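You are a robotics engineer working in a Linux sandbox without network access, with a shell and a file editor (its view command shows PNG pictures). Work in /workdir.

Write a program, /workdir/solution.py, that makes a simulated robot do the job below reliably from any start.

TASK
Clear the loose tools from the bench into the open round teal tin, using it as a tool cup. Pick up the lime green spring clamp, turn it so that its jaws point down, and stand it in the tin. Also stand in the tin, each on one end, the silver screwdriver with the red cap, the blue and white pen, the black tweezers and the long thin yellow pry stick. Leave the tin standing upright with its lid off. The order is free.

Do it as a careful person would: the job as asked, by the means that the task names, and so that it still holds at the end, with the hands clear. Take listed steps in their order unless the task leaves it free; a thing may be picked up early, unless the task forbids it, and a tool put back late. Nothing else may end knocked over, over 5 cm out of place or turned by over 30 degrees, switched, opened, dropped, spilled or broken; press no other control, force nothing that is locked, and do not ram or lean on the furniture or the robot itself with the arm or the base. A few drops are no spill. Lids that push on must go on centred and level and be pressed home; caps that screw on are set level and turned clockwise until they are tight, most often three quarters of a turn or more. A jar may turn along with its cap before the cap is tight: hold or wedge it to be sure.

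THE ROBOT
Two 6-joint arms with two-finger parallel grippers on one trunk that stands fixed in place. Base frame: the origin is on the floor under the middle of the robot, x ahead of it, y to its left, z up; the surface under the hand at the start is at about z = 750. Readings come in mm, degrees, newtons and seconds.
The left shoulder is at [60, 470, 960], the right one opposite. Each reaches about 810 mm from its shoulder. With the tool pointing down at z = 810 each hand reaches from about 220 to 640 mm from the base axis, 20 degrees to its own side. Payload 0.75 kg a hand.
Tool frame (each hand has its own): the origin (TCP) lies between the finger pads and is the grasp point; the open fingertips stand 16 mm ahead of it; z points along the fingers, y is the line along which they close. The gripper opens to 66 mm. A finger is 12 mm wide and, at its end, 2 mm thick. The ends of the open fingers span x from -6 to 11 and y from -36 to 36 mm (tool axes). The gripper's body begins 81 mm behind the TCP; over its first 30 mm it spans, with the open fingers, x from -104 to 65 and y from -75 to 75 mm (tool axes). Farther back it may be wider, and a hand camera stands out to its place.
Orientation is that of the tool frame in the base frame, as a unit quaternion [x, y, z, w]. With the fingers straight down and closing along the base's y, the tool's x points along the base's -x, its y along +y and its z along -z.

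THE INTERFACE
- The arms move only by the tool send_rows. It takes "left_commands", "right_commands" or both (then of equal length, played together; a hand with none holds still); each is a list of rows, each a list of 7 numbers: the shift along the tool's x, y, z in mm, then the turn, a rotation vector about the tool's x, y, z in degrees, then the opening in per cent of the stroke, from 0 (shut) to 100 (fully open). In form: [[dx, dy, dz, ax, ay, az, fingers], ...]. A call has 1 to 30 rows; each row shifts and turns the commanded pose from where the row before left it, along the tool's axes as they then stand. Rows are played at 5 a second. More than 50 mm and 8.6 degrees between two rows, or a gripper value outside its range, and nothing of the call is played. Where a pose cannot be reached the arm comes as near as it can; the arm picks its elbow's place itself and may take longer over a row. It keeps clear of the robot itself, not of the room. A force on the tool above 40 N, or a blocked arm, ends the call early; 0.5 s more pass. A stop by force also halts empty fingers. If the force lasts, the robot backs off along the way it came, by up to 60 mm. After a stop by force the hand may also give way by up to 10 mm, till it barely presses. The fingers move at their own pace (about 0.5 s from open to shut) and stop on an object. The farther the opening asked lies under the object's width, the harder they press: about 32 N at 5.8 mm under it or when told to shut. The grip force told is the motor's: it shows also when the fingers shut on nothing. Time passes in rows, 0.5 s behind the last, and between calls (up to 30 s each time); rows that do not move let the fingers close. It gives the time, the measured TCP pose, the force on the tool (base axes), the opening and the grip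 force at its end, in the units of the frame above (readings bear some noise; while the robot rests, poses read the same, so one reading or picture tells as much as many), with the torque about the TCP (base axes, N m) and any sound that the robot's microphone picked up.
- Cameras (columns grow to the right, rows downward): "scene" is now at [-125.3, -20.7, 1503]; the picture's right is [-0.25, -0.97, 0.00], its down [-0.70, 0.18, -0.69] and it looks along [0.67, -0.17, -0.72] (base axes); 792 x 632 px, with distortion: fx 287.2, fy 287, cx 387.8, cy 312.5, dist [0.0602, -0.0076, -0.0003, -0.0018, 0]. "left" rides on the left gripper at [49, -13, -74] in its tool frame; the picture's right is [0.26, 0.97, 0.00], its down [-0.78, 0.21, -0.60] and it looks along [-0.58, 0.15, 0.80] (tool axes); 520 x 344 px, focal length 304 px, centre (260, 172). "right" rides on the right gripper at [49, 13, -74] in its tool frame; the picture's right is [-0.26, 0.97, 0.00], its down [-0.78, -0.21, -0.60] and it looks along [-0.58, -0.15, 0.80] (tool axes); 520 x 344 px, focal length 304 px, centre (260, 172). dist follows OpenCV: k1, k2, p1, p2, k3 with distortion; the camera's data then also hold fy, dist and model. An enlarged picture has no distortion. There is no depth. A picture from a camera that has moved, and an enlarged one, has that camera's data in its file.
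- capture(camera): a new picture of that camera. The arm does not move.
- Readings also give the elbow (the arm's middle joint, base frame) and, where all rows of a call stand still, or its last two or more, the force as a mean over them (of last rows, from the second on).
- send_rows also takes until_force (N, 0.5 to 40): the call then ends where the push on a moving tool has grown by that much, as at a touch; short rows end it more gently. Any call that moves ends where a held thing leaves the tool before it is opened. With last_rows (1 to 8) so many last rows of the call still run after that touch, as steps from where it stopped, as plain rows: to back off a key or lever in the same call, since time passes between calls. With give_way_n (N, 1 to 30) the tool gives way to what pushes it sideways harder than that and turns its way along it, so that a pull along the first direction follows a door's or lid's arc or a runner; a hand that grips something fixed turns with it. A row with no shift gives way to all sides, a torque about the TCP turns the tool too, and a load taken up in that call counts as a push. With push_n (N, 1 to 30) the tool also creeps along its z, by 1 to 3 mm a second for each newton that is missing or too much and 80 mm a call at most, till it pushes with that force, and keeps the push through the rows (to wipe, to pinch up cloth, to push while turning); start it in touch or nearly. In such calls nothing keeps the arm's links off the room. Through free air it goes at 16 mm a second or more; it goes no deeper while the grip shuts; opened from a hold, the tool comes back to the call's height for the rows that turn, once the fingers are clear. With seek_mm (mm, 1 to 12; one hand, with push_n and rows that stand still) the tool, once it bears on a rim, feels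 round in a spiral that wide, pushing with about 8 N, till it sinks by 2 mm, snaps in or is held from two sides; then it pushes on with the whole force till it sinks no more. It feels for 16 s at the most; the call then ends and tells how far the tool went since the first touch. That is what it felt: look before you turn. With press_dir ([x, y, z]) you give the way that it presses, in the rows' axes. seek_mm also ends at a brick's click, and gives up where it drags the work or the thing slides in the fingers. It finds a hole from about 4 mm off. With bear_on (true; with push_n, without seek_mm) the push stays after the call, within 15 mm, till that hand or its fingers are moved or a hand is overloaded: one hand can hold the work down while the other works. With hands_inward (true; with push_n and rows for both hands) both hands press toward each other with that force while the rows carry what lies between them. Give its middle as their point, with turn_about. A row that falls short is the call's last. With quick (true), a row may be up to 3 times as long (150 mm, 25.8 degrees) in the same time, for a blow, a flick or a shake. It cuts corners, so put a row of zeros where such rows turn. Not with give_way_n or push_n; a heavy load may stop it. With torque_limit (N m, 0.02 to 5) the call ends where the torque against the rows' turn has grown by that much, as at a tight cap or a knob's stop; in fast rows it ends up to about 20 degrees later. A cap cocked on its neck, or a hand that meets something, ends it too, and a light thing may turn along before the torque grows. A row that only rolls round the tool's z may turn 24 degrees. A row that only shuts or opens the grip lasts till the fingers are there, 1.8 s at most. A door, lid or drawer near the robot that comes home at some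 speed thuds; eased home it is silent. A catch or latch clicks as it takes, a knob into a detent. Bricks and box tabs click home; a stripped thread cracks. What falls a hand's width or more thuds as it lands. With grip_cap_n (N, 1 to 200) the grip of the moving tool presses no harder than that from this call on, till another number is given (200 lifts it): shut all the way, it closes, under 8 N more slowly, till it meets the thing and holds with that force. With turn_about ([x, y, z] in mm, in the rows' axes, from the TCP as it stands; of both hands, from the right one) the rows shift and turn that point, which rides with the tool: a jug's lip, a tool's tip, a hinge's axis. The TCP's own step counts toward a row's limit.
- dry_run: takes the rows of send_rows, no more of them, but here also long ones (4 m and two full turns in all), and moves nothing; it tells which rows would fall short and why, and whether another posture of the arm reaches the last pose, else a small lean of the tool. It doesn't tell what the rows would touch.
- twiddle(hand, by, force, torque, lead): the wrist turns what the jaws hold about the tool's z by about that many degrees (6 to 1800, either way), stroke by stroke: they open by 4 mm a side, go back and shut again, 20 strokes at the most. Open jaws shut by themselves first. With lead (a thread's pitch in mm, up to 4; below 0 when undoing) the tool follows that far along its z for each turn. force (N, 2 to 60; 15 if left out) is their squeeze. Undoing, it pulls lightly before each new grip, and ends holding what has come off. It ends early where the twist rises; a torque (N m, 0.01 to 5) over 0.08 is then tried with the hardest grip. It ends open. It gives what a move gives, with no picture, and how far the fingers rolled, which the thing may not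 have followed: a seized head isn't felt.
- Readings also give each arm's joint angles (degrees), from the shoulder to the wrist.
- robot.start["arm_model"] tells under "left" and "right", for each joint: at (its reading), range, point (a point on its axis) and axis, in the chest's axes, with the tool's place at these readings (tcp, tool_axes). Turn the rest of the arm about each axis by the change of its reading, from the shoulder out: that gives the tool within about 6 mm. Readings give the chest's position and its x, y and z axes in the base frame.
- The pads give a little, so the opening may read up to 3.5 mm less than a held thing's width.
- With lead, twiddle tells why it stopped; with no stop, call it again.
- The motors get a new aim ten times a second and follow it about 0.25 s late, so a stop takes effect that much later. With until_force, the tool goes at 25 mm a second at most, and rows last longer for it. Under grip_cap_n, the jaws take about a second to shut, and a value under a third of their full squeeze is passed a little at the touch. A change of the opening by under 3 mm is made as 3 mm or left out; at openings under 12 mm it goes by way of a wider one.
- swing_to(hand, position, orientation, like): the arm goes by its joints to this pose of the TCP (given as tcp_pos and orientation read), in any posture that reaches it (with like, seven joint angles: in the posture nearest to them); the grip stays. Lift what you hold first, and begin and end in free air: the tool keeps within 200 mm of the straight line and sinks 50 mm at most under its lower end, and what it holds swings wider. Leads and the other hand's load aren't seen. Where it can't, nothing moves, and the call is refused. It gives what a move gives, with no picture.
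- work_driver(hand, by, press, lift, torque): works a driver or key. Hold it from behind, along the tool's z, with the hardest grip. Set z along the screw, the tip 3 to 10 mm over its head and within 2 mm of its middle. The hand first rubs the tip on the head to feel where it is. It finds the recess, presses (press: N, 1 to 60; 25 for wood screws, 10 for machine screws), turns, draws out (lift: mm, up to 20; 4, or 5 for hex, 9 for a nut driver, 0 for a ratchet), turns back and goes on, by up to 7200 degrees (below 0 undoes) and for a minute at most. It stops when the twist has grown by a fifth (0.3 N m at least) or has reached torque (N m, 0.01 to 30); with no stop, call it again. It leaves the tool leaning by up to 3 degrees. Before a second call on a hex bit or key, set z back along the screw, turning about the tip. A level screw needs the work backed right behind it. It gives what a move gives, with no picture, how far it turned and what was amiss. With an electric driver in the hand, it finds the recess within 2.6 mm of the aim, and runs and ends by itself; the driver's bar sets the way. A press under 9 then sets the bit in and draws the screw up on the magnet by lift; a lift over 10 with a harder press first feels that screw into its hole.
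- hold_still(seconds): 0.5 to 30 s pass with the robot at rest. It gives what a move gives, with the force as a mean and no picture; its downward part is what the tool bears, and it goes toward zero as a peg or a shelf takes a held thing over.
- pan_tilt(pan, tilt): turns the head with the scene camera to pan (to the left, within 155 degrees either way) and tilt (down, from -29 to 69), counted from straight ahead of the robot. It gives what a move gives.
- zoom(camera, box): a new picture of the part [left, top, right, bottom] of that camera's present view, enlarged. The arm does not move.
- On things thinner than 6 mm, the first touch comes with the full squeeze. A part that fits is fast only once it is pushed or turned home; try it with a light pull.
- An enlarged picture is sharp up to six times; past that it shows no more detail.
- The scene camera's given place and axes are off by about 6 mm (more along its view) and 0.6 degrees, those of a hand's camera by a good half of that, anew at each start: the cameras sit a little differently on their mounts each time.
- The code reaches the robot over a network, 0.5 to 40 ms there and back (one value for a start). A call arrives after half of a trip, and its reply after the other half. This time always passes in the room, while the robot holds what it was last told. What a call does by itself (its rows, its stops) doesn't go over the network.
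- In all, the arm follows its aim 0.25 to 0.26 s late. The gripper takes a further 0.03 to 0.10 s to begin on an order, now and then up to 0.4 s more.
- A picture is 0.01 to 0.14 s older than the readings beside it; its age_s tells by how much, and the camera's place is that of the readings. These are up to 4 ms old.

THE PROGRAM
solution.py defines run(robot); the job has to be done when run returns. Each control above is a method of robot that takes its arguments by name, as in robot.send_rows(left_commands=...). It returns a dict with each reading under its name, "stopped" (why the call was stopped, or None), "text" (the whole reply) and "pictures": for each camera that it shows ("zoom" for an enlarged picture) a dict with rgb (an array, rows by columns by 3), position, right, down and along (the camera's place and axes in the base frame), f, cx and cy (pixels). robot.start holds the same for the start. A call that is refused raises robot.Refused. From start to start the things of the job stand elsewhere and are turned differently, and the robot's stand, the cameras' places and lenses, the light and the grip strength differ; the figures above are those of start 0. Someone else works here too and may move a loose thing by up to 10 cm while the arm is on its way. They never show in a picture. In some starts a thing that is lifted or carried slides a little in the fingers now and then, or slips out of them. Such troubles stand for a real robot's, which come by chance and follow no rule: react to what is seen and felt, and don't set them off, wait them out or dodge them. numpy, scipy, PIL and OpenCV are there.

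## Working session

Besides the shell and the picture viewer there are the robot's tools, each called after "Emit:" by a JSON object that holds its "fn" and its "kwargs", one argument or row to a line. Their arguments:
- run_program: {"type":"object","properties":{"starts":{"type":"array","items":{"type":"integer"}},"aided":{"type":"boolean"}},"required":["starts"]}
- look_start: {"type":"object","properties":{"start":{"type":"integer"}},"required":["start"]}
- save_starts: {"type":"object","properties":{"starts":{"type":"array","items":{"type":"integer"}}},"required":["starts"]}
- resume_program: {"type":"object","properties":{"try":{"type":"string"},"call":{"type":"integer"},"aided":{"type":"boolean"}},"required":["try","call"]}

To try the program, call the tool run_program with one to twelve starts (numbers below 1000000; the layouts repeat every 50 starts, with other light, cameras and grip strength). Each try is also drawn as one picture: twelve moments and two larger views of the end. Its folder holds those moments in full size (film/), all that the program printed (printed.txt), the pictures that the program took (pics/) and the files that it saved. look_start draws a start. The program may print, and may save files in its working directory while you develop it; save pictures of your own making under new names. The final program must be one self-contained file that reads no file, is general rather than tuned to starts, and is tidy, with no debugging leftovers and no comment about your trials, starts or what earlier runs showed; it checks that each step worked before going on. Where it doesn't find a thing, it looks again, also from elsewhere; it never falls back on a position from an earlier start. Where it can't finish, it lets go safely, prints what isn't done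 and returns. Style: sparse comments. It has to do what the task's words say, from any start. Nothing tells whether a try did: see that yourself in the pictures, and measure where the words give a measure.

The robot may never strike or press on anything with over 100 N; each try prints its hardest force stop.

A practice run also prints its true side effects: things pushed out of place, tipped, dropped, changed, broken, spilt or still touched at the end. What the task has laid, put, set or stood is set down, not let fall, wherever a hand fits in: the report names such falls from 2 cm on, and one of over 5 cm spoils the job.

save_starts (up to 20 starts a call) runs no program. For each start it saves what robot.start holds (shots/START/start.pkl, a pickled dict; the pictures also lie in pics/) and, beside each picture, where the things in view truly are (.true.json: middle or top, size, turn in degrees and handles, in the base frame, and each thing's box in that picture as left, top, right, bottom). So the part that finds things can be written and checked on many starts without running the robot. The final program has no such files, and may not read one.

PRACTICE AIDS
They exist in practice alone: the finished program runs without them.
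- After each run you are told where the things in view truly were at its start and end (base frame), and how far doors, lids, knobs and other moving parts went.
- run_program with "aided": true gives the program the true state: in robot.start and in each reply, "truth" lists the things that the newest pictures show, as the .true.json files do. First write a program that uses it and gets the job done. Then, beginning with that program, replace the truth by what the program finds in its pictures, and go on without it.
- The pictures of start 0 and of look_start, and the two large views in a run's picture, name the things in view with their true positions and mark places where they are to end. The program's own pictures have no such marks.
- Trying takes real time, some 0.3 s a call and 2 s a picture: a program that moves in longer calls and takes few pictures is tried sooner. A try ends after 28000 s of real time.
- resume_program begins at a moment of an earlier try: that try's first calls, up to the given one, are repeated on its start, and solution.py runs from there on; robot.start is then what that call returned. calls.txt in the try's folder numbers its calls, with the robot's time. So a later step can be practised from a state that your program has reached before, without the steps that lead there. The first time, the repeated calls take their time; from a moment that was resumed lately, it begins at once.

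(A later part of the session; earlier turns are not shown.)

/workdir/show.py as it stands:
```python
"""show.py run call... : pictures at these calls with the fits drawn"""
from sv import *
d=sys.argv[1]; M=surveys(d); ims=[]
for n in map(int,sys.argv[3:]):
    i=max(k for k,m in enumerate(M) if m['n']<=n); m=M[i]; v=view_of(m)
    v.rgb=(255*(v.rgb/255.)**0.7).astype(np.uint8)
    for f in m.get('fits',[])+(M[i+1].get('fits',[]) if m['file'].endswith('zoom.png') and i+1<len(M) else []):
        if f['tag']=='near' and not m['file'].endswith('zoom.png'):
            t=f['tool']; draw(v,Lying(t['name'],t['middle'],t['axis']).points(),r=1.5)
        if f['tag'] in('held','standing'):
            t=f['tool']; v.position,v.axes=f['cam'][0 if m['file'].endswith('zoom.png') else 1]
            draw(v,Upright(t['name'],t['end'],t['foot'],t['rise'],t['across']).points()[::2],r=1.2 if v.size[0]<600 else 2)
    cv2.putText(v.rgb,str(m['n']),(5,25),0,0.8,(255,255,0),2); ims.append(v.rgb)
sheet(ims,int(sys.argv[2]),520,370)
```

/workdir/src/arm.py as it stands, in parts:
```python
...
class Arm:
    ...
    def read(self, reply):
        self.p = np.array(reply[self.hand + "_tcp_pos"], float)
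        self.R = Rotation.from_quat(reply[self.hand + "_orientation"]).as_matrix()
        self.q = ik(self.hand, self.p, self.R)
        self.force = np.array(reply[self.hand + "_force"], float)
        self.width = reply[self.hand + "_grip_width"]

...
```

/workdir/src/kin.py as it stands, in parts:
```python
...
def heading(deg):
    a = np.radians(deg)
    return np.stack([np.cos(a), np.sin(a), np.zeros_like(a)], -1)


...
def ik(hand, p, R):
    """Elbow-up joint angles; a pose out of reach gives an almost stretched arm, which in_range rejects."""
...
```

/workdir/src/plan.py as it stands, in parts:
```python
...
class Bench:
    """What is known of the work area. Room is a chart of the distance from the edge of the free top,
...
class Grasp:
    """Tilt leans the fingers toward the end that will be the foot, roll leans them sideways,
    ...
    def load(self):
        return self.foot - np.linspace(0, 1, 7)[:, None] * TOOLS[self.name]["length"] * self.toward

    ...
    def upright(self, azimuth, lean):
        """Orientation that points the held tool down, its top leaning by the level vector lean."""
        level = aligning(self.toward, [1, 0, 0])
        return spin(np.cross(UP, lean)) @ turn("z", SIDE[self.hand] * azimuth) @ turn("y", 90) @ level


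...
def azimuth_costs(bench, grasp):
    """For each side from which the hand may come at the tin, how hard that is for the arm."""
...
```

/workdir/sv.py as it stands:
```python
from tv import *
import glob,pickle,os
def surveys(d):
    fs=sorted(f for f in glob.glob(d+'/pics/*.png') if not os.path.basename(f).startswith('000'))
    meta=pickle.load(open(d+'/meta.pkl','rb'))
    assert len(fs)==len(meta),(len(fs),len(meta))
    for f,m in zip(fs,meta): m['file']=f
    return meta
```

View /workdir/v/a.png

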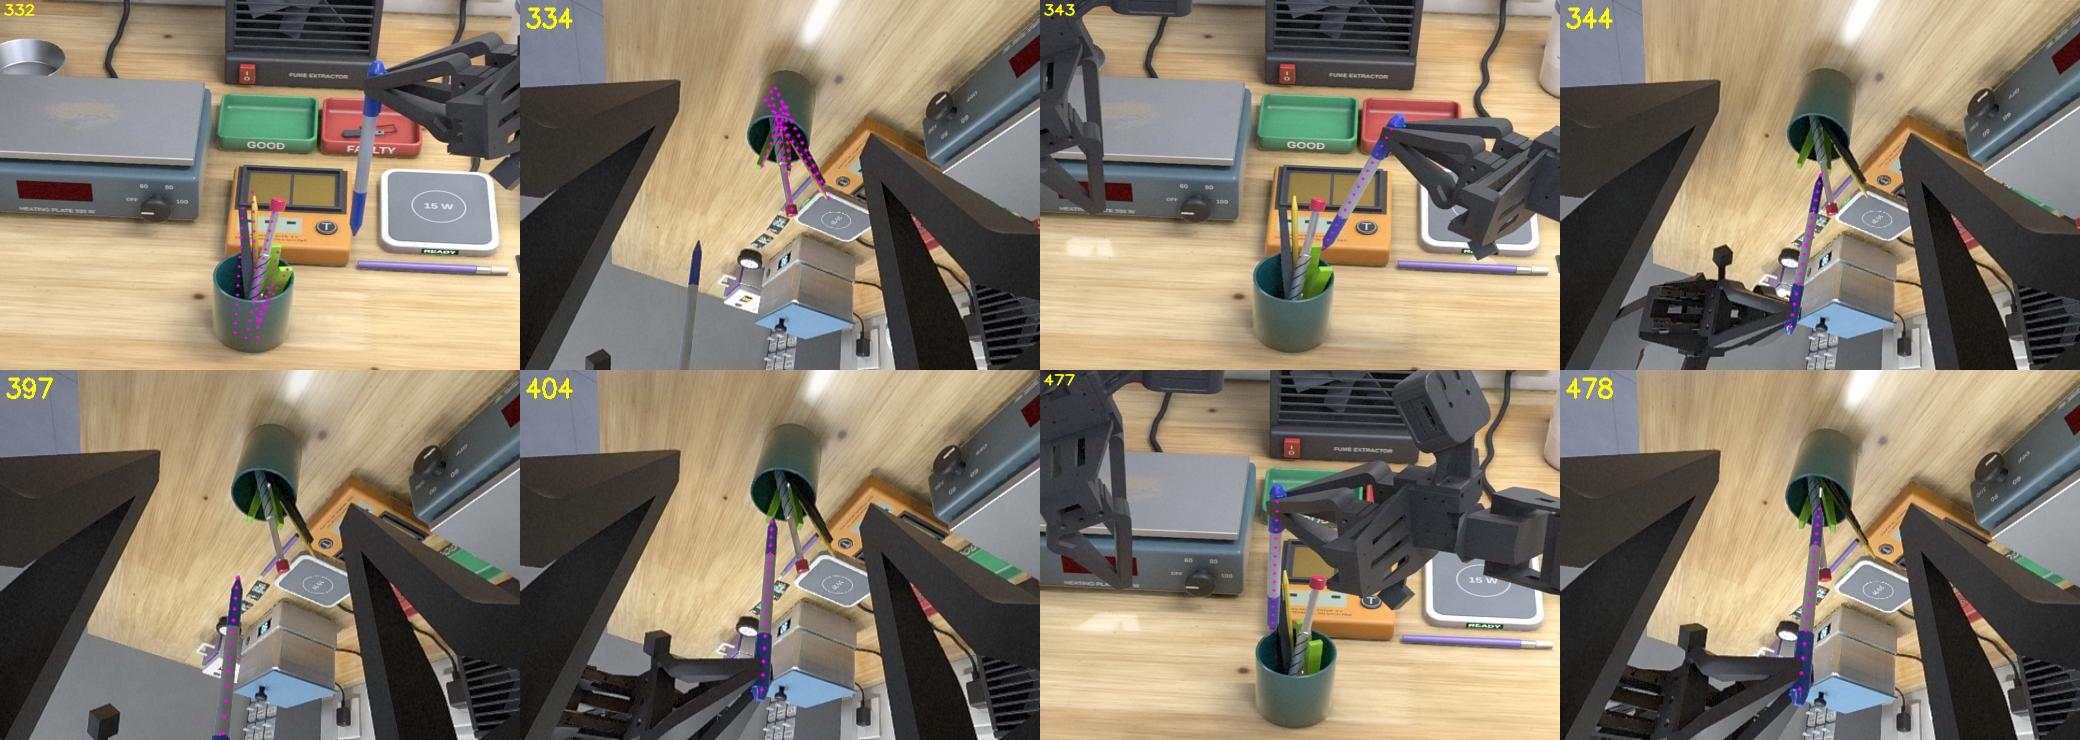

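```bash
cd /workdir && awk '$1>=368 && $1<=392' runs/017_start16/trace.txt | cut -c1-160; echo; awk '$1>=444 && $1<=466' runs/017_start16/trace.txt | cut -c1-160; grep -h -B6 'NOT IN' runs/017_start1[78]/log.txt | grep -e way -e NOT -e held; python - <<'E'
import json,glob
for f in glob.glob('shots/0/pics/*scene*.true.json')[:1]:
    for t in json.load(open(f)):
        if 'pen' in str(t.get('name',t)): print(t)
E
```

```text
369 r line<hold_at   p [593.6 41.1 1011.0] cmd-p [-6.9 -1.1 30.6] F [22.1 15.7 -6.8] w 9.4/0 g 28 q [ 38  48  54  84  23 -84]
370 r line<settle    p [593.4 40.9 1010.7] cmd-p [-6.7 -0.7 31.3] F [10.7 7.3 -8.0] w 9.4/0 g 28 q [ 38  48  54  84  23 -83]
371 r line<settle    p [593.4 40.9 1010.9] cmd-p [-6.6 -0.5 31.6] F [10.5 7.2 -7.2] w 9.4/0 g 28 q [ 38  48  54  84  23 -83]
372 r line<settle    p [593.4 40.9 1011.2] cmd-p [-6.6 -0.4 31.3] F [10.6 5.7 -7.2] w 9.4/0 g 29 q [ 38  48  54  83  23 -83]
373 r line<hold_at   p [587.7 43.5 954.7] cmd-p [-5.5 0.8 -6.7] F [3.1 3.3 5.0] w 9.4/0 g 28 q [  38   51   59  104   23 -105]
376 r line<hold_at   p [587.9 42.8 953.7] cmd-p [-3.5 -2.4 28.2] F [11.9 13.0 -7.0] w 9.4/0 g 28 q [  38   51   59  104   23 -105]
377 r line<settle    p [588.0 42.4 953.5] cmd-p [-3.9 -1.9 28.5] F [16.6 15.1 -7.1] w 9.4/0 g 28 q [  38   51   59  105   23 -106]
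378 r line<settle    p [588.0 42.3 953.7] cmd-p [-4.2 -1.5 28.4] F [15.4 13.9 -7.8] w 9.4/0 g 28 q [  38   51   59  105   23 -106]
379 r line<settle    p [587.9 42.1 953.8] cmd-p [-4.6 -1.0 28.5] F [19.8 15.9 -8.2] w 9.4/0 g 28 q [  38   51   59  105   23 -106]
380 r line<hold_at   p [586.1 43.3 938.9] cmd-p [-6.9 1.2 -4.5] F [3.8 3.5 3.9] w 9.4/0 g 28 q [  38   52   60  110   24 -111]
381 r feel<lower_in  p [585.4 43.9 935.5] cmd-p [-6.4 0.6 -4.1] F [0.9 0.5 5.9] w 9.4/0 g 28 q [  38   53   60  109   24 -111]
382 r feel<lower_in  p [584.8 44.4 932.7] cmd-p [-6.0 0.0 -4.3] F [3.9 4.1 3.7] w 9.4/0 g 28 q [  38   53   60  111   24 -113]
383 r feel<lower_in  p [584.1 44.2 930.5] cmd-p [-5.3 0.0 -5.1] F [4.5 3.3 3.5] w 9.4/0 g 28 q [  38   53   60  112   24 -113]
384 r feel<lower_in  p [583.7 44.4 925.9] cmd-p [-4.8 -0.3 -3.5] F [0.2 0.4 5.8] w 9.4/0 g 28 q [  39   53   61  112   24 -114]
385 r feel<lower_in  p [584.0 44.3 923.8] cmd-p [-4.9 -0.4 -4.4] F [1.5 0.8 5.4] w 9.4/0 g 28 q [  38   54   60  113   25 -115]
386 r feel<lower_in  p [583.9 44.2 921.4] cmd-p [-4.8 -0.4 -5.0] F [1.4 -0.3 5.1] w 9.4/0 g 28 q [  38   54   61  113   25 -115]
387 r feel<lower_in  p [583.8 44.4 920.9] cmd-p [-4.8 -0.7 -7.5] F [0.0 -0.5 5.9] w 9.4/0 g 28 q [  38   54   61  114   25 -116]
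388 r feel<lower_in  p [583.7 44.7 920.7] cmd-p [-4.7 -1.2 -10.2] F [1.1 1.1 7.5] w 9.4/0 g 28 q [  39   54   61  115   25 -117]
389 r feel<lower_in  p [583.6 44.9 920.4] cmd-p [-4.6 -1.6 -12.9] F [-8.7 -8.1 10.3] w 9.4/0 g 28 q [  38   54   61  116   25 -117]
390 r line<lower_in  p [594.9 43.7 1007.7] cmd-p [-4.2 -3.1 37.8] F [-1.4 -0.1 -8.2] w 9.4/0 g 28 q [ 38  49  53  85  24 -83]
391 r travel<stand   p [560.8 -38.4 1013.6] cmd-p [-4.2 -1.4 -5.1] F [2.5 2.2 5.2] w 9.4/0 g 28 q [ 32  32  80  97  29 -98]

445 r line<hold_at   p [601.0 -26.4 1001.2] cmd-p [-0.4 0.0 3.8] F [-19.1 -10.9 2.3] w 9.4/0 g 28 q [  31   43   71  117   35 -112]
446 r line<settle    p [601.8 -27.6 1000.0] cmd-p [-3.3 -2.5 27.1] F [16.7 10.2 -6.9] w 9.4/0 g 28 q [  31   43   71  117   35 -112]
447 r line<settle    p [601.2 -27.4 1002.1] cmd-p [-4.7 -1.7 26.6] F [16.2 11.2 -5.4] w 9.4/0 g 28 q [  31   43   71  117   36 -112]
448 r line<hold_at   p [591.8 -12.7 938.7] cmd-p [-4.0 0.7 -3.9] F [4.5 2.0 5.0] w 9.4/0 g 28 q [  33   49   73  127   38 -123]
451 r line<hold_at   p [589.7 -12.9 937.5] cmd-p [-4.6 1.0 30.2] F [21.2 13.3 -8.4] w 9.4/0 g 28 q [  33   48   73  127   38 -124]
452 r line<settle    p [590.4 -13.2 937.4] cmd-p [-4.7 0.8 27.6] F [20.9 11.6 -9.0] w 9.4/0 g 28 q [  33   48   73  128   38 -124]
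453 r line<settle    p [589.1 -12.8 937.9] cmd-p [-5.5 2.1 29.4] F [21.3 14.7 -8.0] w 9.4/0 g 28 q [  33   48   74  128   38 -125]
454 r line<settle    p [587.9 -12.1 936.7] cmd-p [-4.1 0.9 27.3] F [17.3 10.8 -9.8] w 9.4/0 g 28 q [  33   48   74  128   38 -124]
455 r line<hold_at   p [585.8 -9.2 922.6] cmd-p [-4.0 0.7 -1.3] F [-4.3 -3.9 5.8] w 9.4/0 g 28 q [  33   50   74  129   38 -126]
456 r feel<lower_in  p [585.2 -8.4 919.4] cmd-p [-3.8 0.6 -1.0] F [-6.2 -5.6 5.1] w 9.4/0 g 28 q [  33   50   74  130   38 -126]
457 r feel<lower_in  p [585.1 -8.5 916.3] cmd-p [-4.0 1.4 -0.8] F [-8.6 -7.0 6.4] w 9.4/0 g 28 q [  34   50   74  130   38 -127]
458 r feel<lower_in  p [585.0 -8.2 912.4] cmd-p [-4.3 2.0 0.2] F [-11.4 -8.9 5.9] w 9.4/0 g 28 q [  34   51   74  130   38 -127]
459 r feel<lower_in  p [584.2 -7.4 907.9] cmd-p [-4.1 2.2 1.8] F [-16.0 -11.9 8.1] w 9.4/0 g 28 q [  34   51   74  131   39 -127]
460 r feel<lower_in  p [583.8 -6.5 905.5] cmd-p [-4.2 2.5 1.3] F [-15.4 -11.5 8.0] w 9.4/0 g 28 q [  34   52   73  131   39 -128]
461 r feel<lower_in  p [583.8 -5.1 905.0] cmd-p [-4.7 2.1 -1.0] F [-15.3 -12.3 8.4] w 9.4/0 g 28 q [  34   52   73  132   39 -128]
462 r feel<lower_in  p [583.5 -4.3 904.1] cmd-p [-4.9 2.0 -3.0] F [-15.2 -12.2 8.4] w 9.4/0 g 27 q [  34   52   73  132   39 -129]
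463 r feel<lower_in  p [583.3 -3.9 903.7] cmd-p [-5.1 2.1 -5.5] F [-10.0 -8.7 9.9] w 9.4/0 g 28 q [  34   52   73  133   40 -129]
464 r feel<lower_in  p [583.2 -3.0 903.2] cmd-p [-5.4 1.6 -7.9] F [-5.2 -4.5 7.8] w 9.4/0 g 28 q [  34   52   73  133   40 -129]
465 r line<lower_in  p [598.9 -26.4 992.7] cmd-p [-1.4 -2.2 35.1] F [-1.9 -1.8 -8.7] w 9.4/0 g 28 q [  31   43   72  117   35 -111]
466 r travel<stand   p [548.6 -21.8 1002.7] cmd-p [-6.3 -2.1 22.7] F [12.5 12.0 -10.5] w 9.4/0 g 28 q [  41   30   83  108    7 -101]
358   way [0.0 7.5] lean 10@75 az 84
361   held 0.37 [-0.4 15.9 -9.6] 7.1 deg tin 0.59
361   way [-2.5 10.0] lean 10@30 az 79
368   held 0.50 [-5.0 -2.8 -5.3] 0.5 deg tin 0.61
383   NOT IN [6.4 15.7 46.8]
352   way [-7.5 -10.0] lean 20@0 az -73
355   held 0.34 [-2.6 -1.4 14.7] 0.7 deg tin 0.65
355   way [10.0 -7.5] lean 5@-15 az -69
360   held 0.29 [13.3 3.4 0.3] 1.0 deg tin 0.65
378   NOT IN [13.4 -9.9 33.2]
536   way [12.5 15.0] lean 5@-75 az 76
539   held 0.36 [-9.8 -14.3 -12.0] 4.4 deg tin 0.70
539   way [12.5 15.0] lean 5@-75 az 68
546   held 0.48 [-3.2 0.3 -0.1] 1.1 deg tin 0.69
560   NOT IN [3.6 14.1 46.6]
563   way [10.0 15.0] lean 10@-60 az 68
566   held 0.41 [3.2 -1.1 -2.5] 0.2 deg tin 0.71
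566   way [10.0 15.0] lean 10@-60 az 68
573   held 0.47 [-2.6 0.7 0.8] 0.2 deg tin 0.69
587   NOT IN [6.4 11.4 44.8]Traceback (most recent call last):
  File "<stdin>", line 4, in <module>
AttributeError: 'str' object has no attribute 'get'
```

```bash
cd /workdir && awk '$1>=440 && $1<=640' runs/017_start18/log.txt | grep -v SURVEY | cut -c1-130; python show.py runs/017_start18 4 534 536 545 546 448 450 452 454
```

```text
444 PICK pen right [-1.0 114.0 12.0 0.0 0.0 1.6]
446   near 0.31 [-2.5 4.7] 3.79
449   near 0.33 [1.8 -0.6] 0.79
452   near 0.32 [-0.0 -0.8] 0.52
455   near 0.32 [-0.3 -0.2] 0.32
455 SETBACK the hand is not over it
477 PICK pen right [-1.0 114.0 19.0 0.0 0.0 3.3]
479   near 0.35 [-3.4 5.9] 3.57
482   near 0.36 [0.6 -0.2] 0.07
485   near 0.36 [1.2 -0.6] -0.10
488   near 0.35 [0.9 -0.5] 0.27
488 SETBACK the hand is not over it
510 PICK pen right [-1.0 114.0 12.0 0.0 0.0 3.0]
512   near 0.29 [-2.0 5.8] 3.16
515   near 0.33 [1.3 -0.9] 0.70
518   near 0.32 [-0.6 -0.5] 0.23
521   near 0.34 [-0.1 0.5] -0.20
529   felt True [-0.7 -0.1 -15.8] force [-11.0 -8.0 10.0]
532   lifted 7.30 grip z 2.22
536   align 0.76 tin 0.61 [484.9 105.8] [-2.2 2.9 3.3] [1.2 -4.6 2.8]
536     in clamp 0.92 [3.8 4.1 7.1] lean 11@153
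536     in tweezers 0.20 [-16.8 9.6 10.6] lean 33@-47
536     in stick 0.26 [-24.9 2.8 2.1] lean 34@-41
536     in screwdriver 0.27 [-15.9 -3.3 6.0] lean 32@-0
536   way [12.5 15.0] lean 5@-75 az 76
539   held 0.36 [-9.8 -14.3 -12.0] 4.4 deg tin 0.70
539   way [12.5 15.0] lean 5@-75 az 68
546   held 0.48 [-3.2 0.3 -0.1] 1.1 deg tin 0.69
559   felt True [-1.2 2.2 -16.8] force [-10.9 -12.0 9.4]
560   NOT IN [3.6 14.1 46.6]
563   align 0.76 tin 0.59 [485.1 107.1] [-2.1 3.3 3.9] [1.4 -5.2 3.0]
563     in clamp 0.96 [3.3 6.1 3.6] lean 7@152
563     in tweezers 0.29 [-15.3 9.0 11.8] lean 33@-57
563     in stick 0.37 [-24.9 1.9 1.1] lean 32@-47
563     in screwdriver 0.30 [-20.4 -6.9 4.4] lean 36@3
563   way [10.0 15.0] lean 10@-60 az 68
566   held 0.41 [3.2 -1.1 -2.5] 0.2 deg tin 0.71
566   way [10.0 15.0] lean 10@-60 az 68
573   held 0.47 [-2.6 0.7 0.8] 0.2 deg tin 0.69
586   felt True [-4.0 5.8 -31.9] force [-9.9 -9.9 9.3]
587   NOT IN [6.4 11.4 44.8]
590   align 0.81 tin 0.67 [486.1 107.3] [-2.0 2.2 2.6] [0.8 -3.0 3.4]
590     in clamp 0.96 [3.3 7.1 6.8] lean 6@-149
590     in tweezers 0.40 [-15.2 8.9 11.4] lean 27@-67
590     in stick 0.43 [-23.8 5.1 5.5] lean 30@-59
590     in screwdriver 0.33 [-22.2 -9.0 3.6] lean 36@3
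590   way [12.5 15.0] lean 10@-75 az 68
593   held 0.36 [-2.3 -0.5 3.8] 0.8 deg tin 0.75
593   way [12.5 15.0] lean 10@-75 az 68
600   held 0.45 [-0.3 0.1 -0.7] 0.2 deg tin 0.73
626   felt True [-0.8 10.4 -56.5] force [-10.7 -13.1 11.5]
626   DOWN [7.1 16.4 7.1]
632   align 0.74 tin 0.64 [485.8 108.1] [-1.9 2.4 2.9] [1.0 -3.8 3.2]
632     in clamp 0.94 [-0.0 8.1 7.3] lean 5@-126
632     in tweezers 0.34 [-14.3 6.4 11.5] lean 27@-64
632     in stick 0.43 [-24.2 6.4 4.9] lean 32@-57
632     in screwdriver 0.21 [-20.1 -6.6 2.3] lean 34@1
632     in pen 0.27 [8.9 14.6 2.5] lean 16@-77
637 END t=775
```

View /workdir/v/a.png

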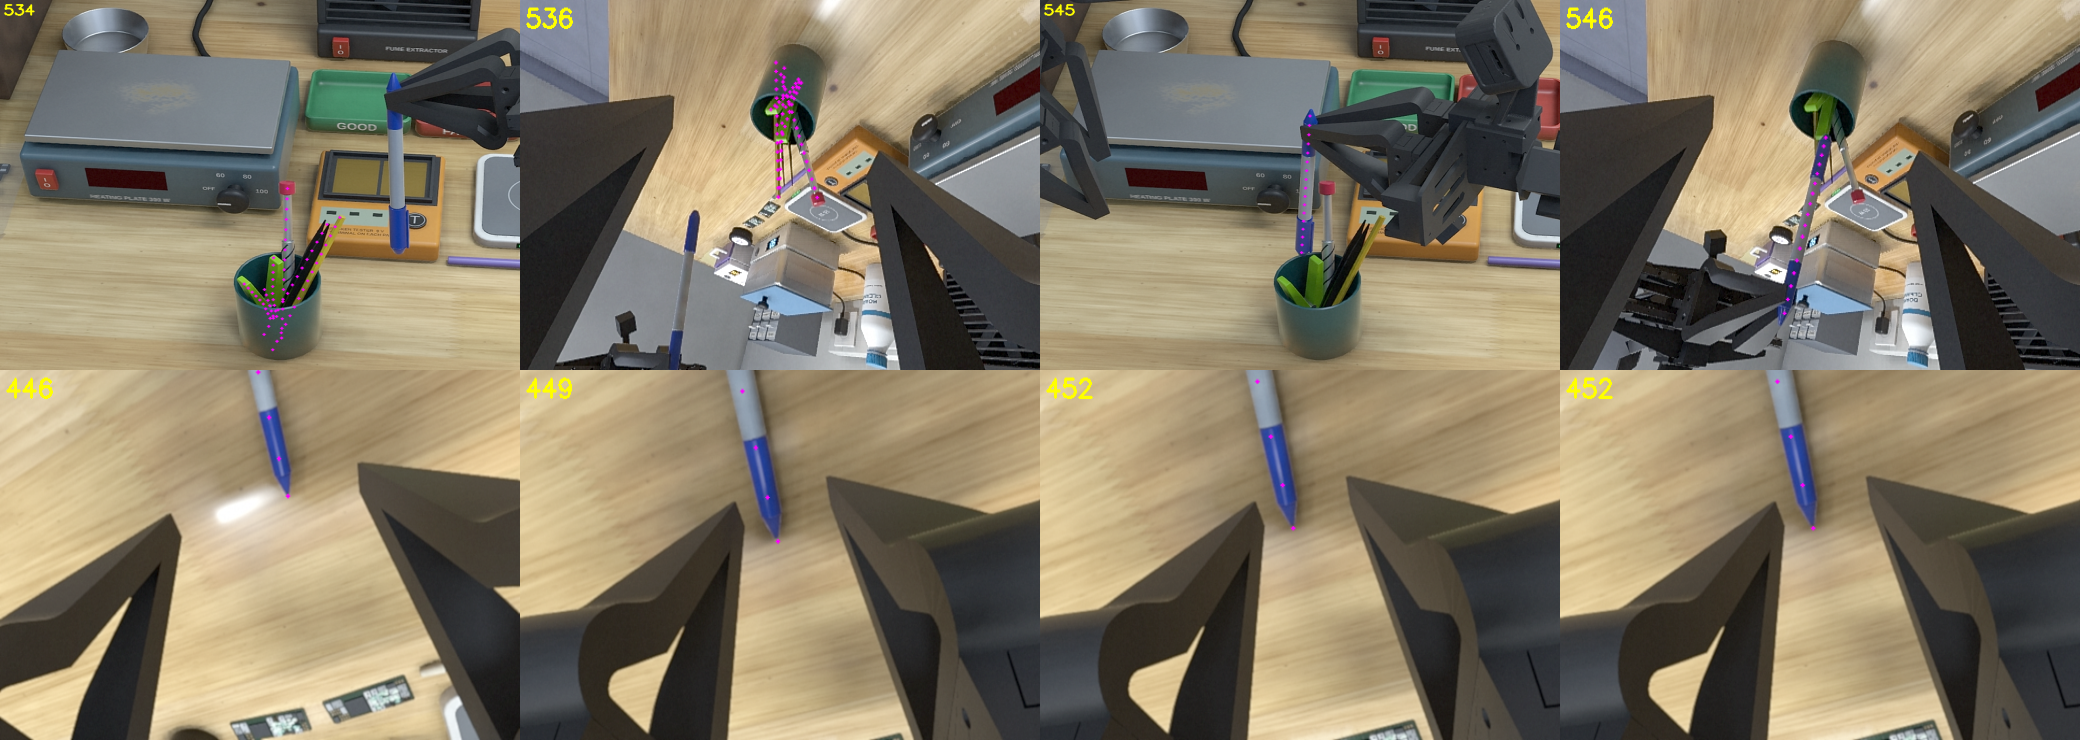

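```bash
cd /workdir && awk '$1>=444 && $1<=456' runs/017_start18/trace.txt | cut -c1-160; awk '$1>=540 && $1<=561' runs/017_start18/trace.txt | cut -c1-160
```

```text
444 l travel<park    p [302.9 484.3 1003.7] cmd-p [-2.5 3.2 1.8] F [11.6 -0.3 4.0] w 66.1/66 g 0 q [ -4 -28 128   0  70   0]
445 r travel<pick    p [426.9 -163.3 818.0] cmd-p [-9.7 1.0 -5.8] F [-14.7 -11.7 0.7] w 66.1/66 g 0 q [36 41 76  9 73 41]
447 r line<pick      p [422.3 -149.0 790.7] cmd-p [-11.0 -2.2 -8.0] F [2.8 1.0 5.2] w 31.8/32 g 0 q [38 44 75  9 69 39]
448 r line<pick      p [424.3 -149.4 784.0] cmd-p [-11.4 -3.0 -8.6] F [3.2 2.0 5.3] w 31.8/32 g 0 q [38 45 76  9 68 38]
450 r line<pick      p [421.6 -151.8 787.6] cmd-p [-2.2 2.8 17.0] F [-0.5 -0.1 -9.4] w 31.8/32 g 0 q [38 45 75  9 70 38]
451 r line<pick      p [427.8 -148.8 790.0] cmd-p [-5.9 0.1 6.7] F [8.4 5.9 -3.1] w 31.8/32 g 0 q [38 44 75  9 69 37]
453 r line<pick      p [426.2 -149.0 790.3] cmd-p [-5.9 1.6 13.7] F [14.5 12.2 -7.7] w 31.8/32 g 0 q [38 44 75  9 69 37]
454 r line<pick      p [426.5 -147.1 789.8] cmd-p [-6.8 1.2 7.1] F [14.7 10.1 -3.9] w 31.8/32 g 0 q [38 44 75  9 69 37]
456 r line<clear_hands p [432.8 -145.2 829.1] cmd-p [-3.0 1.5 18.1] F [0.1 0.7 -8.7] w 31.8/32 g 0 q [38 42 71  9 75 35]
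540 r line<hold_at   p [501.7 95.3 1022.5] cmd-p [-3.5 -1.9 22.6] F [17.7 17.2 -7.0] w 7.3/0 g 33 q [  45   43   66  119   29 -122]
541 r line<settle    p [501.9 95.1 1022.7] cmd-p [-4.2 -1.5 22.1] F [16.6 16.2 -6.1] w 7.3/0 g 33 q [  45   43   66  119   29 -122]
542 r line<settle    p [501.8 95.1 1022.8] cmd-p [-4.1 -1.5 22.0] F [16.6 16.2 -6.1] w 7.3/0 g 33 q [  45   43   66  119   29 -122]
543 r line<settle    p [501.7 95.0 1022.9] cmd-p [-4.0 -1.4 21.9] F [15.9 14.5 -5.7] w 7.3/0 g 33 q [  45   43   67  119   29 -122]
544 r line<hold_at   p [499.3 100.5 965.5] cmd-p [-2.7 0.3 -10.6] F [1.6 0.5 5.6] w 7.3/0 g 34 q [  46   49   68  129   33 -133]
547 r line<hold_at   p [501.6 98.7 959.0] cmd-p [2.4 -1.2 -5.5] F [-13.4 -14.3 5.0] w 7.3/0 g 33 q [  45   49   67  128   32 -132]
548 r line<settle    p [501.2 99.2 959.4] cmd-p [-0.5 0.3 27.0] F [0.3 -1.6 -8.4] w 7.3/0 g 34 q [  46   49   67  128   32 -132]
549 r line<settle    p [502.1 99.2 959.7] cmd-p [-1.4 0.4 26.8] F [3.5 1.5 -9.1] w 7.3/0 g 33 q [  46   49   67  128   32 -132]
550 r line<settle    p [502.3 99.3 960.2] cmd-p [-1.6 0.3 26.3] F [3.6 1.9 -8.2] w 7.3/0 g 32 q [  46   49   67  129   32 -133]
551 r line<hold_at   p [500.2 100.8 946.3] cmd-p [-0.8 0.7 -6.0] F [-9.7 -10.5 4.9] w 7.3/0 g 33 q [  46   51   67  130   33 -134]
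552 r feel<lower_in  p [501.2 101.3 942.5] cmd-p [-1.9 0.5 -5.2] F [-9.9 -10.6 5.4] w 7.3/0 g 33 q [  46   51   67  131   33 -135]
553 r feel<lower_in  p [501.4 101.8 943.4] cmd-p [-2.5 0.2 -9.1] F [-2.6 -2.7 5.4] w 7.3/0 g 33 q [  46   51   67  131   34 -136]
554 r feel<lower_in  p [501.2 101.7 940.0] cmd-p [-2.7 0.3 -8.7] F [-2.5 -2.1 5.2] w 7.3/0 g 33 q [  46   52   67  132   34 -136]
555 r feel<lower_in  p [500.9 102.0 937.1] cmd-p [-2.8 0.2 -8.8] F [-2.2 -2.0 4.8] w 7.3/0 g 32 q [  46   52   67  132   34 -137]
556 r feel<lower_in  p [500.7 101.8 933.7] cmd-p [-3.0 0.5 -8.4] F [-2.5 -3.8 6.1] w 7.3/0 g 33 q [  46   52   67  133   34 -137]
557 r feel<lower_in  p [499.8 102.8 930.8] cmd-p [-2.4 -0.2 -8.5] F [-2.5 -2.1 6.1] w 7.3/0 g 33 q [  46   53   67  133   34 -138]
558 r feel<lower_in  p [499.3 102.8 930.0] cmd-p [-1.9 -0.2 -10.7] F [-2.7 -4.6 6.5] w 7.3/0 g 33 q [  46   53   67  134   35 -138]
559 r feel<lower_in  p [499.0 103.0 929.5] cmd-p [-1.5 -0.3 -13.1] F [-10.9 -12.0 9.4] w 7.3/0 g 33 q [  46   53   67  134   35 -138]
560 r line<lower_in  p [502.3 94.6 1019.3] cmd-p [-0.4 -2.2 28.7] F [1.1 0.1 -9.0] w 7.3/0 g 33 q [  45   44   66  117   31 -119]
561 r travel<stand   p [484.2 32.2 1021.9] cmd-p [-4.9 -2.9 16.0] F [13.6 13.0 -5.5] w 7.3/0 g 33 q [  41   31   84  111   31 -113]
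```

```bash
cd /workdir && for s in 18 9 16; do for h in r l; do echo "$s $h" $(grep " $h travel<park" runs/017_start$s/trace.txt | sed -e 's/^ *\([0-9]*\) .*cmd-p \(\[[^]]*\]\).*/\1\2/'); done; done; grep -h TEXT runs/017_*/log.txt | grep -v 'mean force' | cut -c1-200; awk '$2=="r" && $1<100' runs/017_start18/trace.txt | grep -v feel | cut -c1-150
```

```text
18 r 14[-0.7 -1.4 2.5] 17[-0.3 -2.3 2.8] 83[-107.8 22.2 -6.9] 84[-22.6 5.2 3.9] 96[-21.2 3.8 3.5] 99[-20.2 4.7 5.1] 172[-20.3 3.4 3.7] 184[-21.4 4.7 3.9] 187[-21.4 4.0 3.2] 260[-20.9 3.4 4.2] 272[-21.4 3.6 4.2] 275[-20.4 3.0 3.9] 319[-21.1 3.9 4.9] 322[-20.4 3.4 4.4] 423[-19.8 3.3 3.6] 435[-21.5 4.3 4.5] 438[-20.8 2.3 4.1] 457[-20.7 2.8 4.8] 468[-20.8 3.6 4.8] 471[-20.4 4.8 3.7] 490[-20.3 3.3 3.0] 501[-21.2 4.3 3.7] 504[-20.7 4.1 3.8] 633[-21.8 3.9 5.4]
18 l 20[-1.0 0.9 0.7] 23[-1.1 1.4 1.4] 85[-1.8 1.1 1.9] 102[-1.6 0.9 2.9] 105[-1.3 1.3 1.9] 173[-2.0 2.0 1.1] 190[-1.7 1.0 1.3] 193[-1.2 0.9 1.3] 261[-3.0 2.6 1.7] 278[-1.4 2.3 1.9] 281[-1.9 2.9 1.3] 308[-1.3 1.4 -5.8] 325[-2.6 2.3 1.5] 328[-3.7 3.6 1.1] 424[-4.1 2.1 1.0] 441[-3.0 2.4 1.1] 444[-2.5 3.2 1.8] 474[-2.3 2.8 1.6] 477[-2.9 2.6 1.1] 507[-3.2 2.2 1.0] 510[-2.5 3.3 1.0] 634[-4.2 3.1 1.7]
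9 r 14[-0.4 -1.3 2.5] 17[-1.3 -1.4 1.9] 51[-42.6 -18.9 -2.4] 52[-2.0 0.0 2.4] 63[-0.9 0.0 1.8] 66[-0.6 -0.2 2.6] 133[-3.3 -1.3 0.6] 145[-0.6 -1.0 1.4] 148[-0.3 -1.5 0.8] 191[-0.5 -1.6 2.2] 194[-0.8 -0.8 2.6] 258[-2.0 -1.8 1.8] 270[0.2 -1.8 1.6] 273[-0.4 -1.1 1.8] 335[-1.6 -3.5 1.4] 439[-2.4 -1.8 1.5] 472[-2.6 -1.2 2.1] 541[-1.4 -1.7 1.0]
9 l 20[-0.5 0.5 1.0] 69[-1.0 0.6 1.8] 134[-1.2 1.7 3.1] 151[-0.2 0.7 2.0] 180[1.1 1.4 3.3] 197[0.7 0.9 2.7] 259[-1.7 1.8 1.8] 276[0.2 0.4 1.4] 336[-2.0 0.9 1.3] 368[-0.8 0.3 0.7] 440[-2.7 2.2 0.3] 542[-2.6 1.7 0.2]
16 r 100[-3.7 -2.1 5.9] 173[-2.3 -1.5 5.6] 243[-5.4 -3.6 6.4] 310[-4.5 -3.1 4.8] 514[-3.7 0.5 4.4]
16 l 31[-1.2 1.5 2.7] 99[-3.3 0.2 1.5] 174[-1.5 0.6 1.2] 244[-3.0 -0.8 0.6] 311[-2.0 -0.2 -0.9] 515[-3.2 1.2 0.0]
 66 TEXT heard: thud
 55 TEXT heard: thud
193 TEXT stops so far: 1, the hardest at 40 N
193 TEXT stopped in row 1 (left hand): the force on the tool passed its limit at 40 N (the readings are from after the stop); the commanded pose is now the measured one
 20 TEXT stops so far: 1, the hardest at 40 N
 20 TEXT stopped in row 2 (left hand): the force on the tool passed its limit at 40 N (the readings are from after the stop); the commanded pose is now the measured one
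 50 TEXT heard: thud
 21 TEXT heard: thud
183 TEXT stops so far: 1, the hardest at 40 N
183 TEXT stopped in row 1 (left hand): the force on the tool passed its limit at 40 N (the readings are from after the stop); the commanded pose is now the measured one
 37 TEXT heard: thud
 53 TEXT heard: thud
 58 TEXT heard: thud
 83 TEXT heard: thud
  2 r run<run        p [300.9 -486.3 1002.3] cmd-p [-0.3 -1.2 3.3] F [10.3 0.2 4.8] w 66.1/66 g 0 q [ -5 -28 128   1  70  -1]
 12 r travel<further_views p [423.1 -324.4 969.4] cmd-p [2.1 1.1 -2.5] F [-14.5 -6.4 -3.9] w 66.1/66 g 0 q [22 13 90  0 85  0]
 14 r travel<park    p [301.1 -488.5 1003.1] cmd-p [-0.7 -1.4 2.5] F [10.4 -0.4 4.8] w 66.1/66 g 0 q [ -5 -28 128   1  70  -1]
 15 r travel<further_views p [436.2 -141.9 969.6] cmd-p [-0.2 1.5 -4.1] F [-19.4 -15.5 -6.3] w 66.1/66 g 0 q [41 37 52  0 99  1]
 17 r travel<park    p [300.9 -485.5 1002.8] cmd-p [-0.3 -2.3 2.8] F [11.4 -0.5 4.9] w 66.1/66 g 0 q [ -5 -28 128   1  70  -1]
 24 r travel<pick    p [396.1 -110.2 819.5] cmd-p [0.7 0.7 -4.9] F [-12.4 -11.1 2.5] w 66.1/66 g 0 q [40 40 78 19 68 87]
 26 r line<pick      p [396.8 -103.9 791.8] cmd-p [0.7 -0.7 -5.9] F [-12.9 -12.1 3.8] w 52.1/52 g 0 q [41 44 76 19 66 86]
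 27 r line<pick      p [396.1 -103.5 783.2] cmd-p [-2.9 -3.1 -8.4] F [1.9 1.1 5.7] w 52.1/52 g 0 q [41 45 76 19 65 85]
 36 r grip<pick      p [396.8 -103.2 771.3] cmd-p [-3.2 -3.3 -8.5] F [-10.9 -9.5 6.4] w 37.8/38 g 0 q [41 46 76 20 64 84]
 37 r grip<pick      p [396.6 -102.9 770.3] cmd-p [-3.0 -3.6 -9.8] F [-7.1 -5.7 8.0] w 13.3/0 g 33 q [40 47 76 20 64 84]
 38 r line<pick      p [396.0 -102.2 819.8] cmd-p [3.8 3.1 17.9] F [1.4 1.0 -8.6] w 13.3/0 g 33 q [41 42 75 19 69 86]
 39 r travel<stand   p [465.4 27.6 909.4] cmd-p [-0.9 0.3 18.1] F [13.5 12.5 -8.3] w 13.3/0 g 32 q [  43   38   89  116   29 -120]
 43 r line<hold_at   p [486.2 114.2 909.6] cmd-p [-1.0 1.7 -4.2] F [-14.4 -14.4 4.3] w 13.3/0 g 33 q [ 49  51  57  54  20 -61]
 46 r line<hold_at   p [491.9 115.3 915.6] cmd-p [-0.6 0.6 -4.9] F [-5.2 -13.0 9.6] w 13.3/0 g 33 q [ 56  50  61 -63   9  65]
 47 r line<hold_at   p [487.0 118.8 911.8] cmd-p [-2.0 -2.5 -11.2] F [1.4 0.7 3.6] w 13.3/0 g 33 q [ 57  50  61 -69  10  70]
 50 r line<hold_at   p [496.6 112.7 908.4] cmd-p [1.6 -0.7 -4.0] F [-6.7 -11.3 10.6] w 13.3/0 g 33 q [ 56  51  61 -68   9  69]
 51 r line<settle    p [497.2 114.5 910.1] cmd-p [0.9 -1.3 -4.1] F [-4.7 -10.6 8.5] w 13.3/0 g 33 q [ 56  51  60 -66   9  67]
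 52 r line<settle    p [494.5 113.3 905.9] cmd-p [-1.0 1.2 27.5] F [8.6 16.0 -13.0] w 13.3/0 g 33 q [ 56  51  61 -68   9  70]
 53 r line<settle    p [495.1 115.4 911.4] cmd-p [0.8 2.2 32.2] F [4.4 4.2 -8.0] w 13.3/0 g 33 q [ 56  51  61 -67   9  68]
 54 r line<hold_at   p [497.1 114.6 897.2] cmd-p [0.5 -4.0 -9.2] F [-2.3 -3.8 5.8] w 13.3/0 g 33 q [ 55  52  61 -73   8  75]
 77 r grip<stand     p [497.3 115.7 835.3] cmd-p [1.6 -4.7 -2.3] F [2.5 1.6 -1.3] w 13.3/0 g 33 q [  56   59   59 -108    9  110]
 78 r grip<stand     p [498.4 114.9 835.7] cmd-p [0.5 -3.9 -2.7] F [2.6 3.6 0.2] w 40.2/40 g 0 q [  55   59   60 -111    9  112]
 79 r line<stand     p [479.6 96.2 871.8] cmd-p [-0.2 0.8 22.7] F [14.2 12.5 -11.8] w 40.2/40 g 0 q [  55   49   71 -128    8  130]
 80 r line<stand     p [449.9 69.1 920.7] cmd-p [-2.3 0.1 19.8] F [13.4 12.8 -8.5] w 40.2/40 g 0 q [  56   37   84 -143    8  143]
 83 r travel<park    p [406.3 -508.8 1012.1] cmd-p [-107.8 22.2 -6.9] F [13.2 1.6 0.8] w 66.1/66 g 0 q [  4 -14 118 -22  58  20]
 84 r travel<park    p [321.1 -491.8 1001.3] cmd-p [-22.6 5.2 3.9] F [12.9 -0.2 1.5] w 66.1/66 g 0 q [ -6 -24 125   2  69  -4]
 94 r travel<further_views p [437.8 -325.3 968.8] cmd-p [-13.0 1.8 -1.8] F [-14.8 -5.5 -5.0] w 66.1/66 g 0 q [21 16 86  0 86 -2]
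 96 r travel<park    p [322.2 -491.1 1002.1] cmd-p [-21.2 3.8 3.5] F [12.4 -0.7 3.8] w 66.1/66 g 0 q [ -6 -24 125   2  69  -4]
 97 r travel<further_views p [443.7 -141.6 969.7] cmd-p [-8.0 1.2 -4.1] F [-17.9 -17.0 -7.0] w 66.1/66 g 0 q [ 41  39  49  -1 100  -2]
 99 r travel<park    p [321.0 -491.1 1000.5] cmd-p [-20.2 4.7 5.1] F [12.8 -2.1 4.8] w 66.1/66 g 0 q [ -6 -24 126   2  69  -4]
```

```bash
cd /workdir && grep -n -E '^ *(8[0-6]) ' runs/017_start18/calls.txt | cut -c1-250; grep TEXT runs/017_start18/log.txt; awk '$1>=38 && $1<=86' runs/017_start18/log.txt | cut -c1-140; grep -c thud runs/017_*/log.txt; grep -B2 -A1 thud runs/017_*/log.txt | cut -c1-120 | head -60
```

```text
80:80 98.6 s send_rows
81:81 98.6 s zoom
82:82 98.9 s capture
83:83 106.4 s send_rows
84:84 108.1 s send_rows
85:85 111.5 s send_rows
86:86 111.5 s capture
 37 TEXT left_mean force: [6.99, -0.07, 0.2]
 37 TEXT right_mean force: [-6.7, -6.18, 7.64]
 37 TEXT heard: thud
 38   lifted 13.30 grip z 1.13
 42   align 0.93 tin 0.87 [484.7 108.0] [-4.5 2.3 3.4] [-2.5 9.1 -1.8]
 42   way [1.1 2.8] lean 0@0 az 68
 45   held 0.47 [-5.5 -6.1 -2.0] 4.6 deg tin 0.80
 45   way [2.1 2.1] lean 0@0 az 45
 49   held 0.21 [-7.9 3.1 0.7] 1.3 deg tin 0.62
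 76   felt True [0.6 1.9 -61.4] force [-5.3 -4.9 11.9]
 76   DOWN [0.8 7.1 6.9]
 82   align 0.80 tin 0.56 [485.2 108.0] [-2.8 2.5 3.2] [0.3 -1.2 0.5]
 82     in clamp 0.95 [5.3 0.6 6.5] lean 12@73
runs/017_start10/log.txt:1
runs/017_start15/log.txt:1
runs/017_start16/log.txt:1
runs/017_start17/log.txt:1
runs/017_start18/log.txt:1
runs/017_start19/log.txt:1
runs/017_start3/log.txt:1
runs/017_start9/log.txt:1
runs/017_start10/log.txt- 55   near 0.57 [-0.1 0.2] -1.08
runs/017_start10/log.txt- 64   felt True [2.7 1.2 -12.0] force [3.5 4.4 9.7]
runs/017_start10/log.txt: 66 TEXT heard: thud
runs/017_start10/log.txt- 67   lifted 14.00 grip z -0.53
--
runs/017_start15/log.txt- 47   near 0.53 [-2.6 1.7] 0.32
runs/017_start15/log.txt- 53   felt True [0.0 0.4 -10.3] force [-24.2 -25.9 11.2]
runs/017_start15/log.txt: 55 TEXT heard: thud
runs/017_start15/log.txt- 56   lifted 12.90 grip z 3.38
--
runs/017_start16/log.txt- 39   near 0.57 [1.6 2.2] 0.20
runs/017_start16/log.txt- 48   felt True [-1.3 1.3 -16.2] force [-13.2 11.1 11.2]
runs/017_start16/log.txt: 50 TEXT heard: thud
runs/017_start16/log.txt- 51   lifted 13.30 grip z -2.63
--
runs/017_start17/log.txt- 21 TEXT left_mean force: [4.78, -0.19, -0.48]
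runs/017_start17/log.txt- 21 TEXT right_mean force: [-19.74, -9.54, 5.76]
runs/017_start17/log.txt: 21 TEXT heard: thud
runs/017_start17/log.txt- 22   lifted 14.00 grip z 5.38
--
runs/017_start18/log.txt- 37 TEXT left_mean force: [6.99, -0.07, 0.2]
runs/017_start18/log.txt- 37 TEXT right_mean force: [-6.7, -6.18, 7.64]
runs/017_start18/log.txt: 37 TEXT heard: thud
runs/017_start18/log.txt- 38   lifted 13.30 grip z 1.13
--
runs/017_start19/log.txt- 44   near 0.59 [-0.3 -0.4] -0.04
runs/017_start19/log.txt- 51   felt True [-0.5 -0.5 -12.4] force [-8.9 -2.8 10.8]
runs/017_start19/log.txt: 53 TEXT heard: thud
runs/017_start19/log.txt- 54   lifted 14.20 grip z 2.47
--
runs/017_start3/log.txt- 46   near 0.60 [-0.6 1.9] 0.17
runs/017_start3/log.txt- 56   felt True [2.4 0.0 -15.5] force [-2.1 4.9 8.5]
runs/017_start3/log.txt: 58 TEXT heard: thud
runs/017_start3/log.txt- 59   lifted 14.00 grip z -1.23
--
runs/017_start9/log.txt- 74   near 0.53 [-0.2 0.7] -0.06
runs/017_start9/log.txt- 81   felt True [-0.7 0.8 -12.5] force [-17.3 25.6 9.0]
runs/017_start9/log.txt: 83 TEXT heard: thud
runs/017_start9/log.txt- 84   lifted 14.80 grip z -1.99
```

```bash
cd /workdir && grep PICK runs/017_start18/log.txt | head -1; cat > t11.py <<'E'
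exec(open('src/kin.py').read()+open('src/plan.py').read())
np.set_printoptions(precision=1,suppress=True,linewidth=150)
b=Bench(); b.tin=np.array([484.7,108,750])
for tilt in (17,22,28,33):
    g=Grasp('right','clamp',1,66,tilt)
    print(tilt,azimuth_costs(b,g))
g=Grasp('right','clamp',1,66,22)
spots = b.tin + np.array([[-15, 0, 3], [12, 0, 3], [0, 0, 70], [-10, 0, 150], [25, 0, 150]])
for az in (45,68,84):
    R=g.upright(az,np.array([12.,0,0])); print(ik('right',spots-R@g.foot,R))
    R=g.upright(az,12*heading(az)); print('clamp lean',ik('right',spots-R@g.foot,R)[:,4])
E
python t11.py
```

```text
 23 PICK clamp right [1.0 66.0 17.0 6.0 0.0 2.9]
17 [inf inf inf 2.2 inf inf]
22 [inf inf inf 2.3 inf inf]
28 [inf inf inf inf inf inf]
33 [inf inf inf inf inf inf]
[[  55.2   54.5   67.2 -104.8    5.3  117.6]
 [  52.9   57.7   60.4  -56.1    3.7   67.7]
 [  53.9   49.2   63.5  -27.8    8.6   39.7]
 [  54.8   41.9   61.2  -15.6   17.8   27.5]
 [  51.9   47.4   51.    -5.9   21.9   16.5]]
clamp lean [12.8 13.9 19.  28.4 32.9]
[[ 47.   57.4  64.1  96.9  23.4 -97.2]
 [ 45.   61.5  55.5  85.8  25.1 -86.1]
 [ 45.9  52.3  60.2  76.4  25.  -75.3]
 [ 46.6  44.4  59.3  59.5  27.7 -56.3]
 [ 44.1  51.3  46.3  52.8  33.2 -49.1]]
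clamp lean [16.6 20.8 23.8 31.4 39.1]
[[ 42.3  65.1  50.2  83.3  42.5 -90.3]
 [ 40.5  71.8  36.4  75.6  45.4 -80.6]
 [ 41.3  61.   45.1  73.7  45.3 -77.4]
 [ 41.9  52.9  45.4  66.6  47.3 -67. ]
 [ 39.7  65.3  21.1  58.7  54.8 -54.7]]
clamp lean [35.3 40.5 42.2 48.5 55.8]
```

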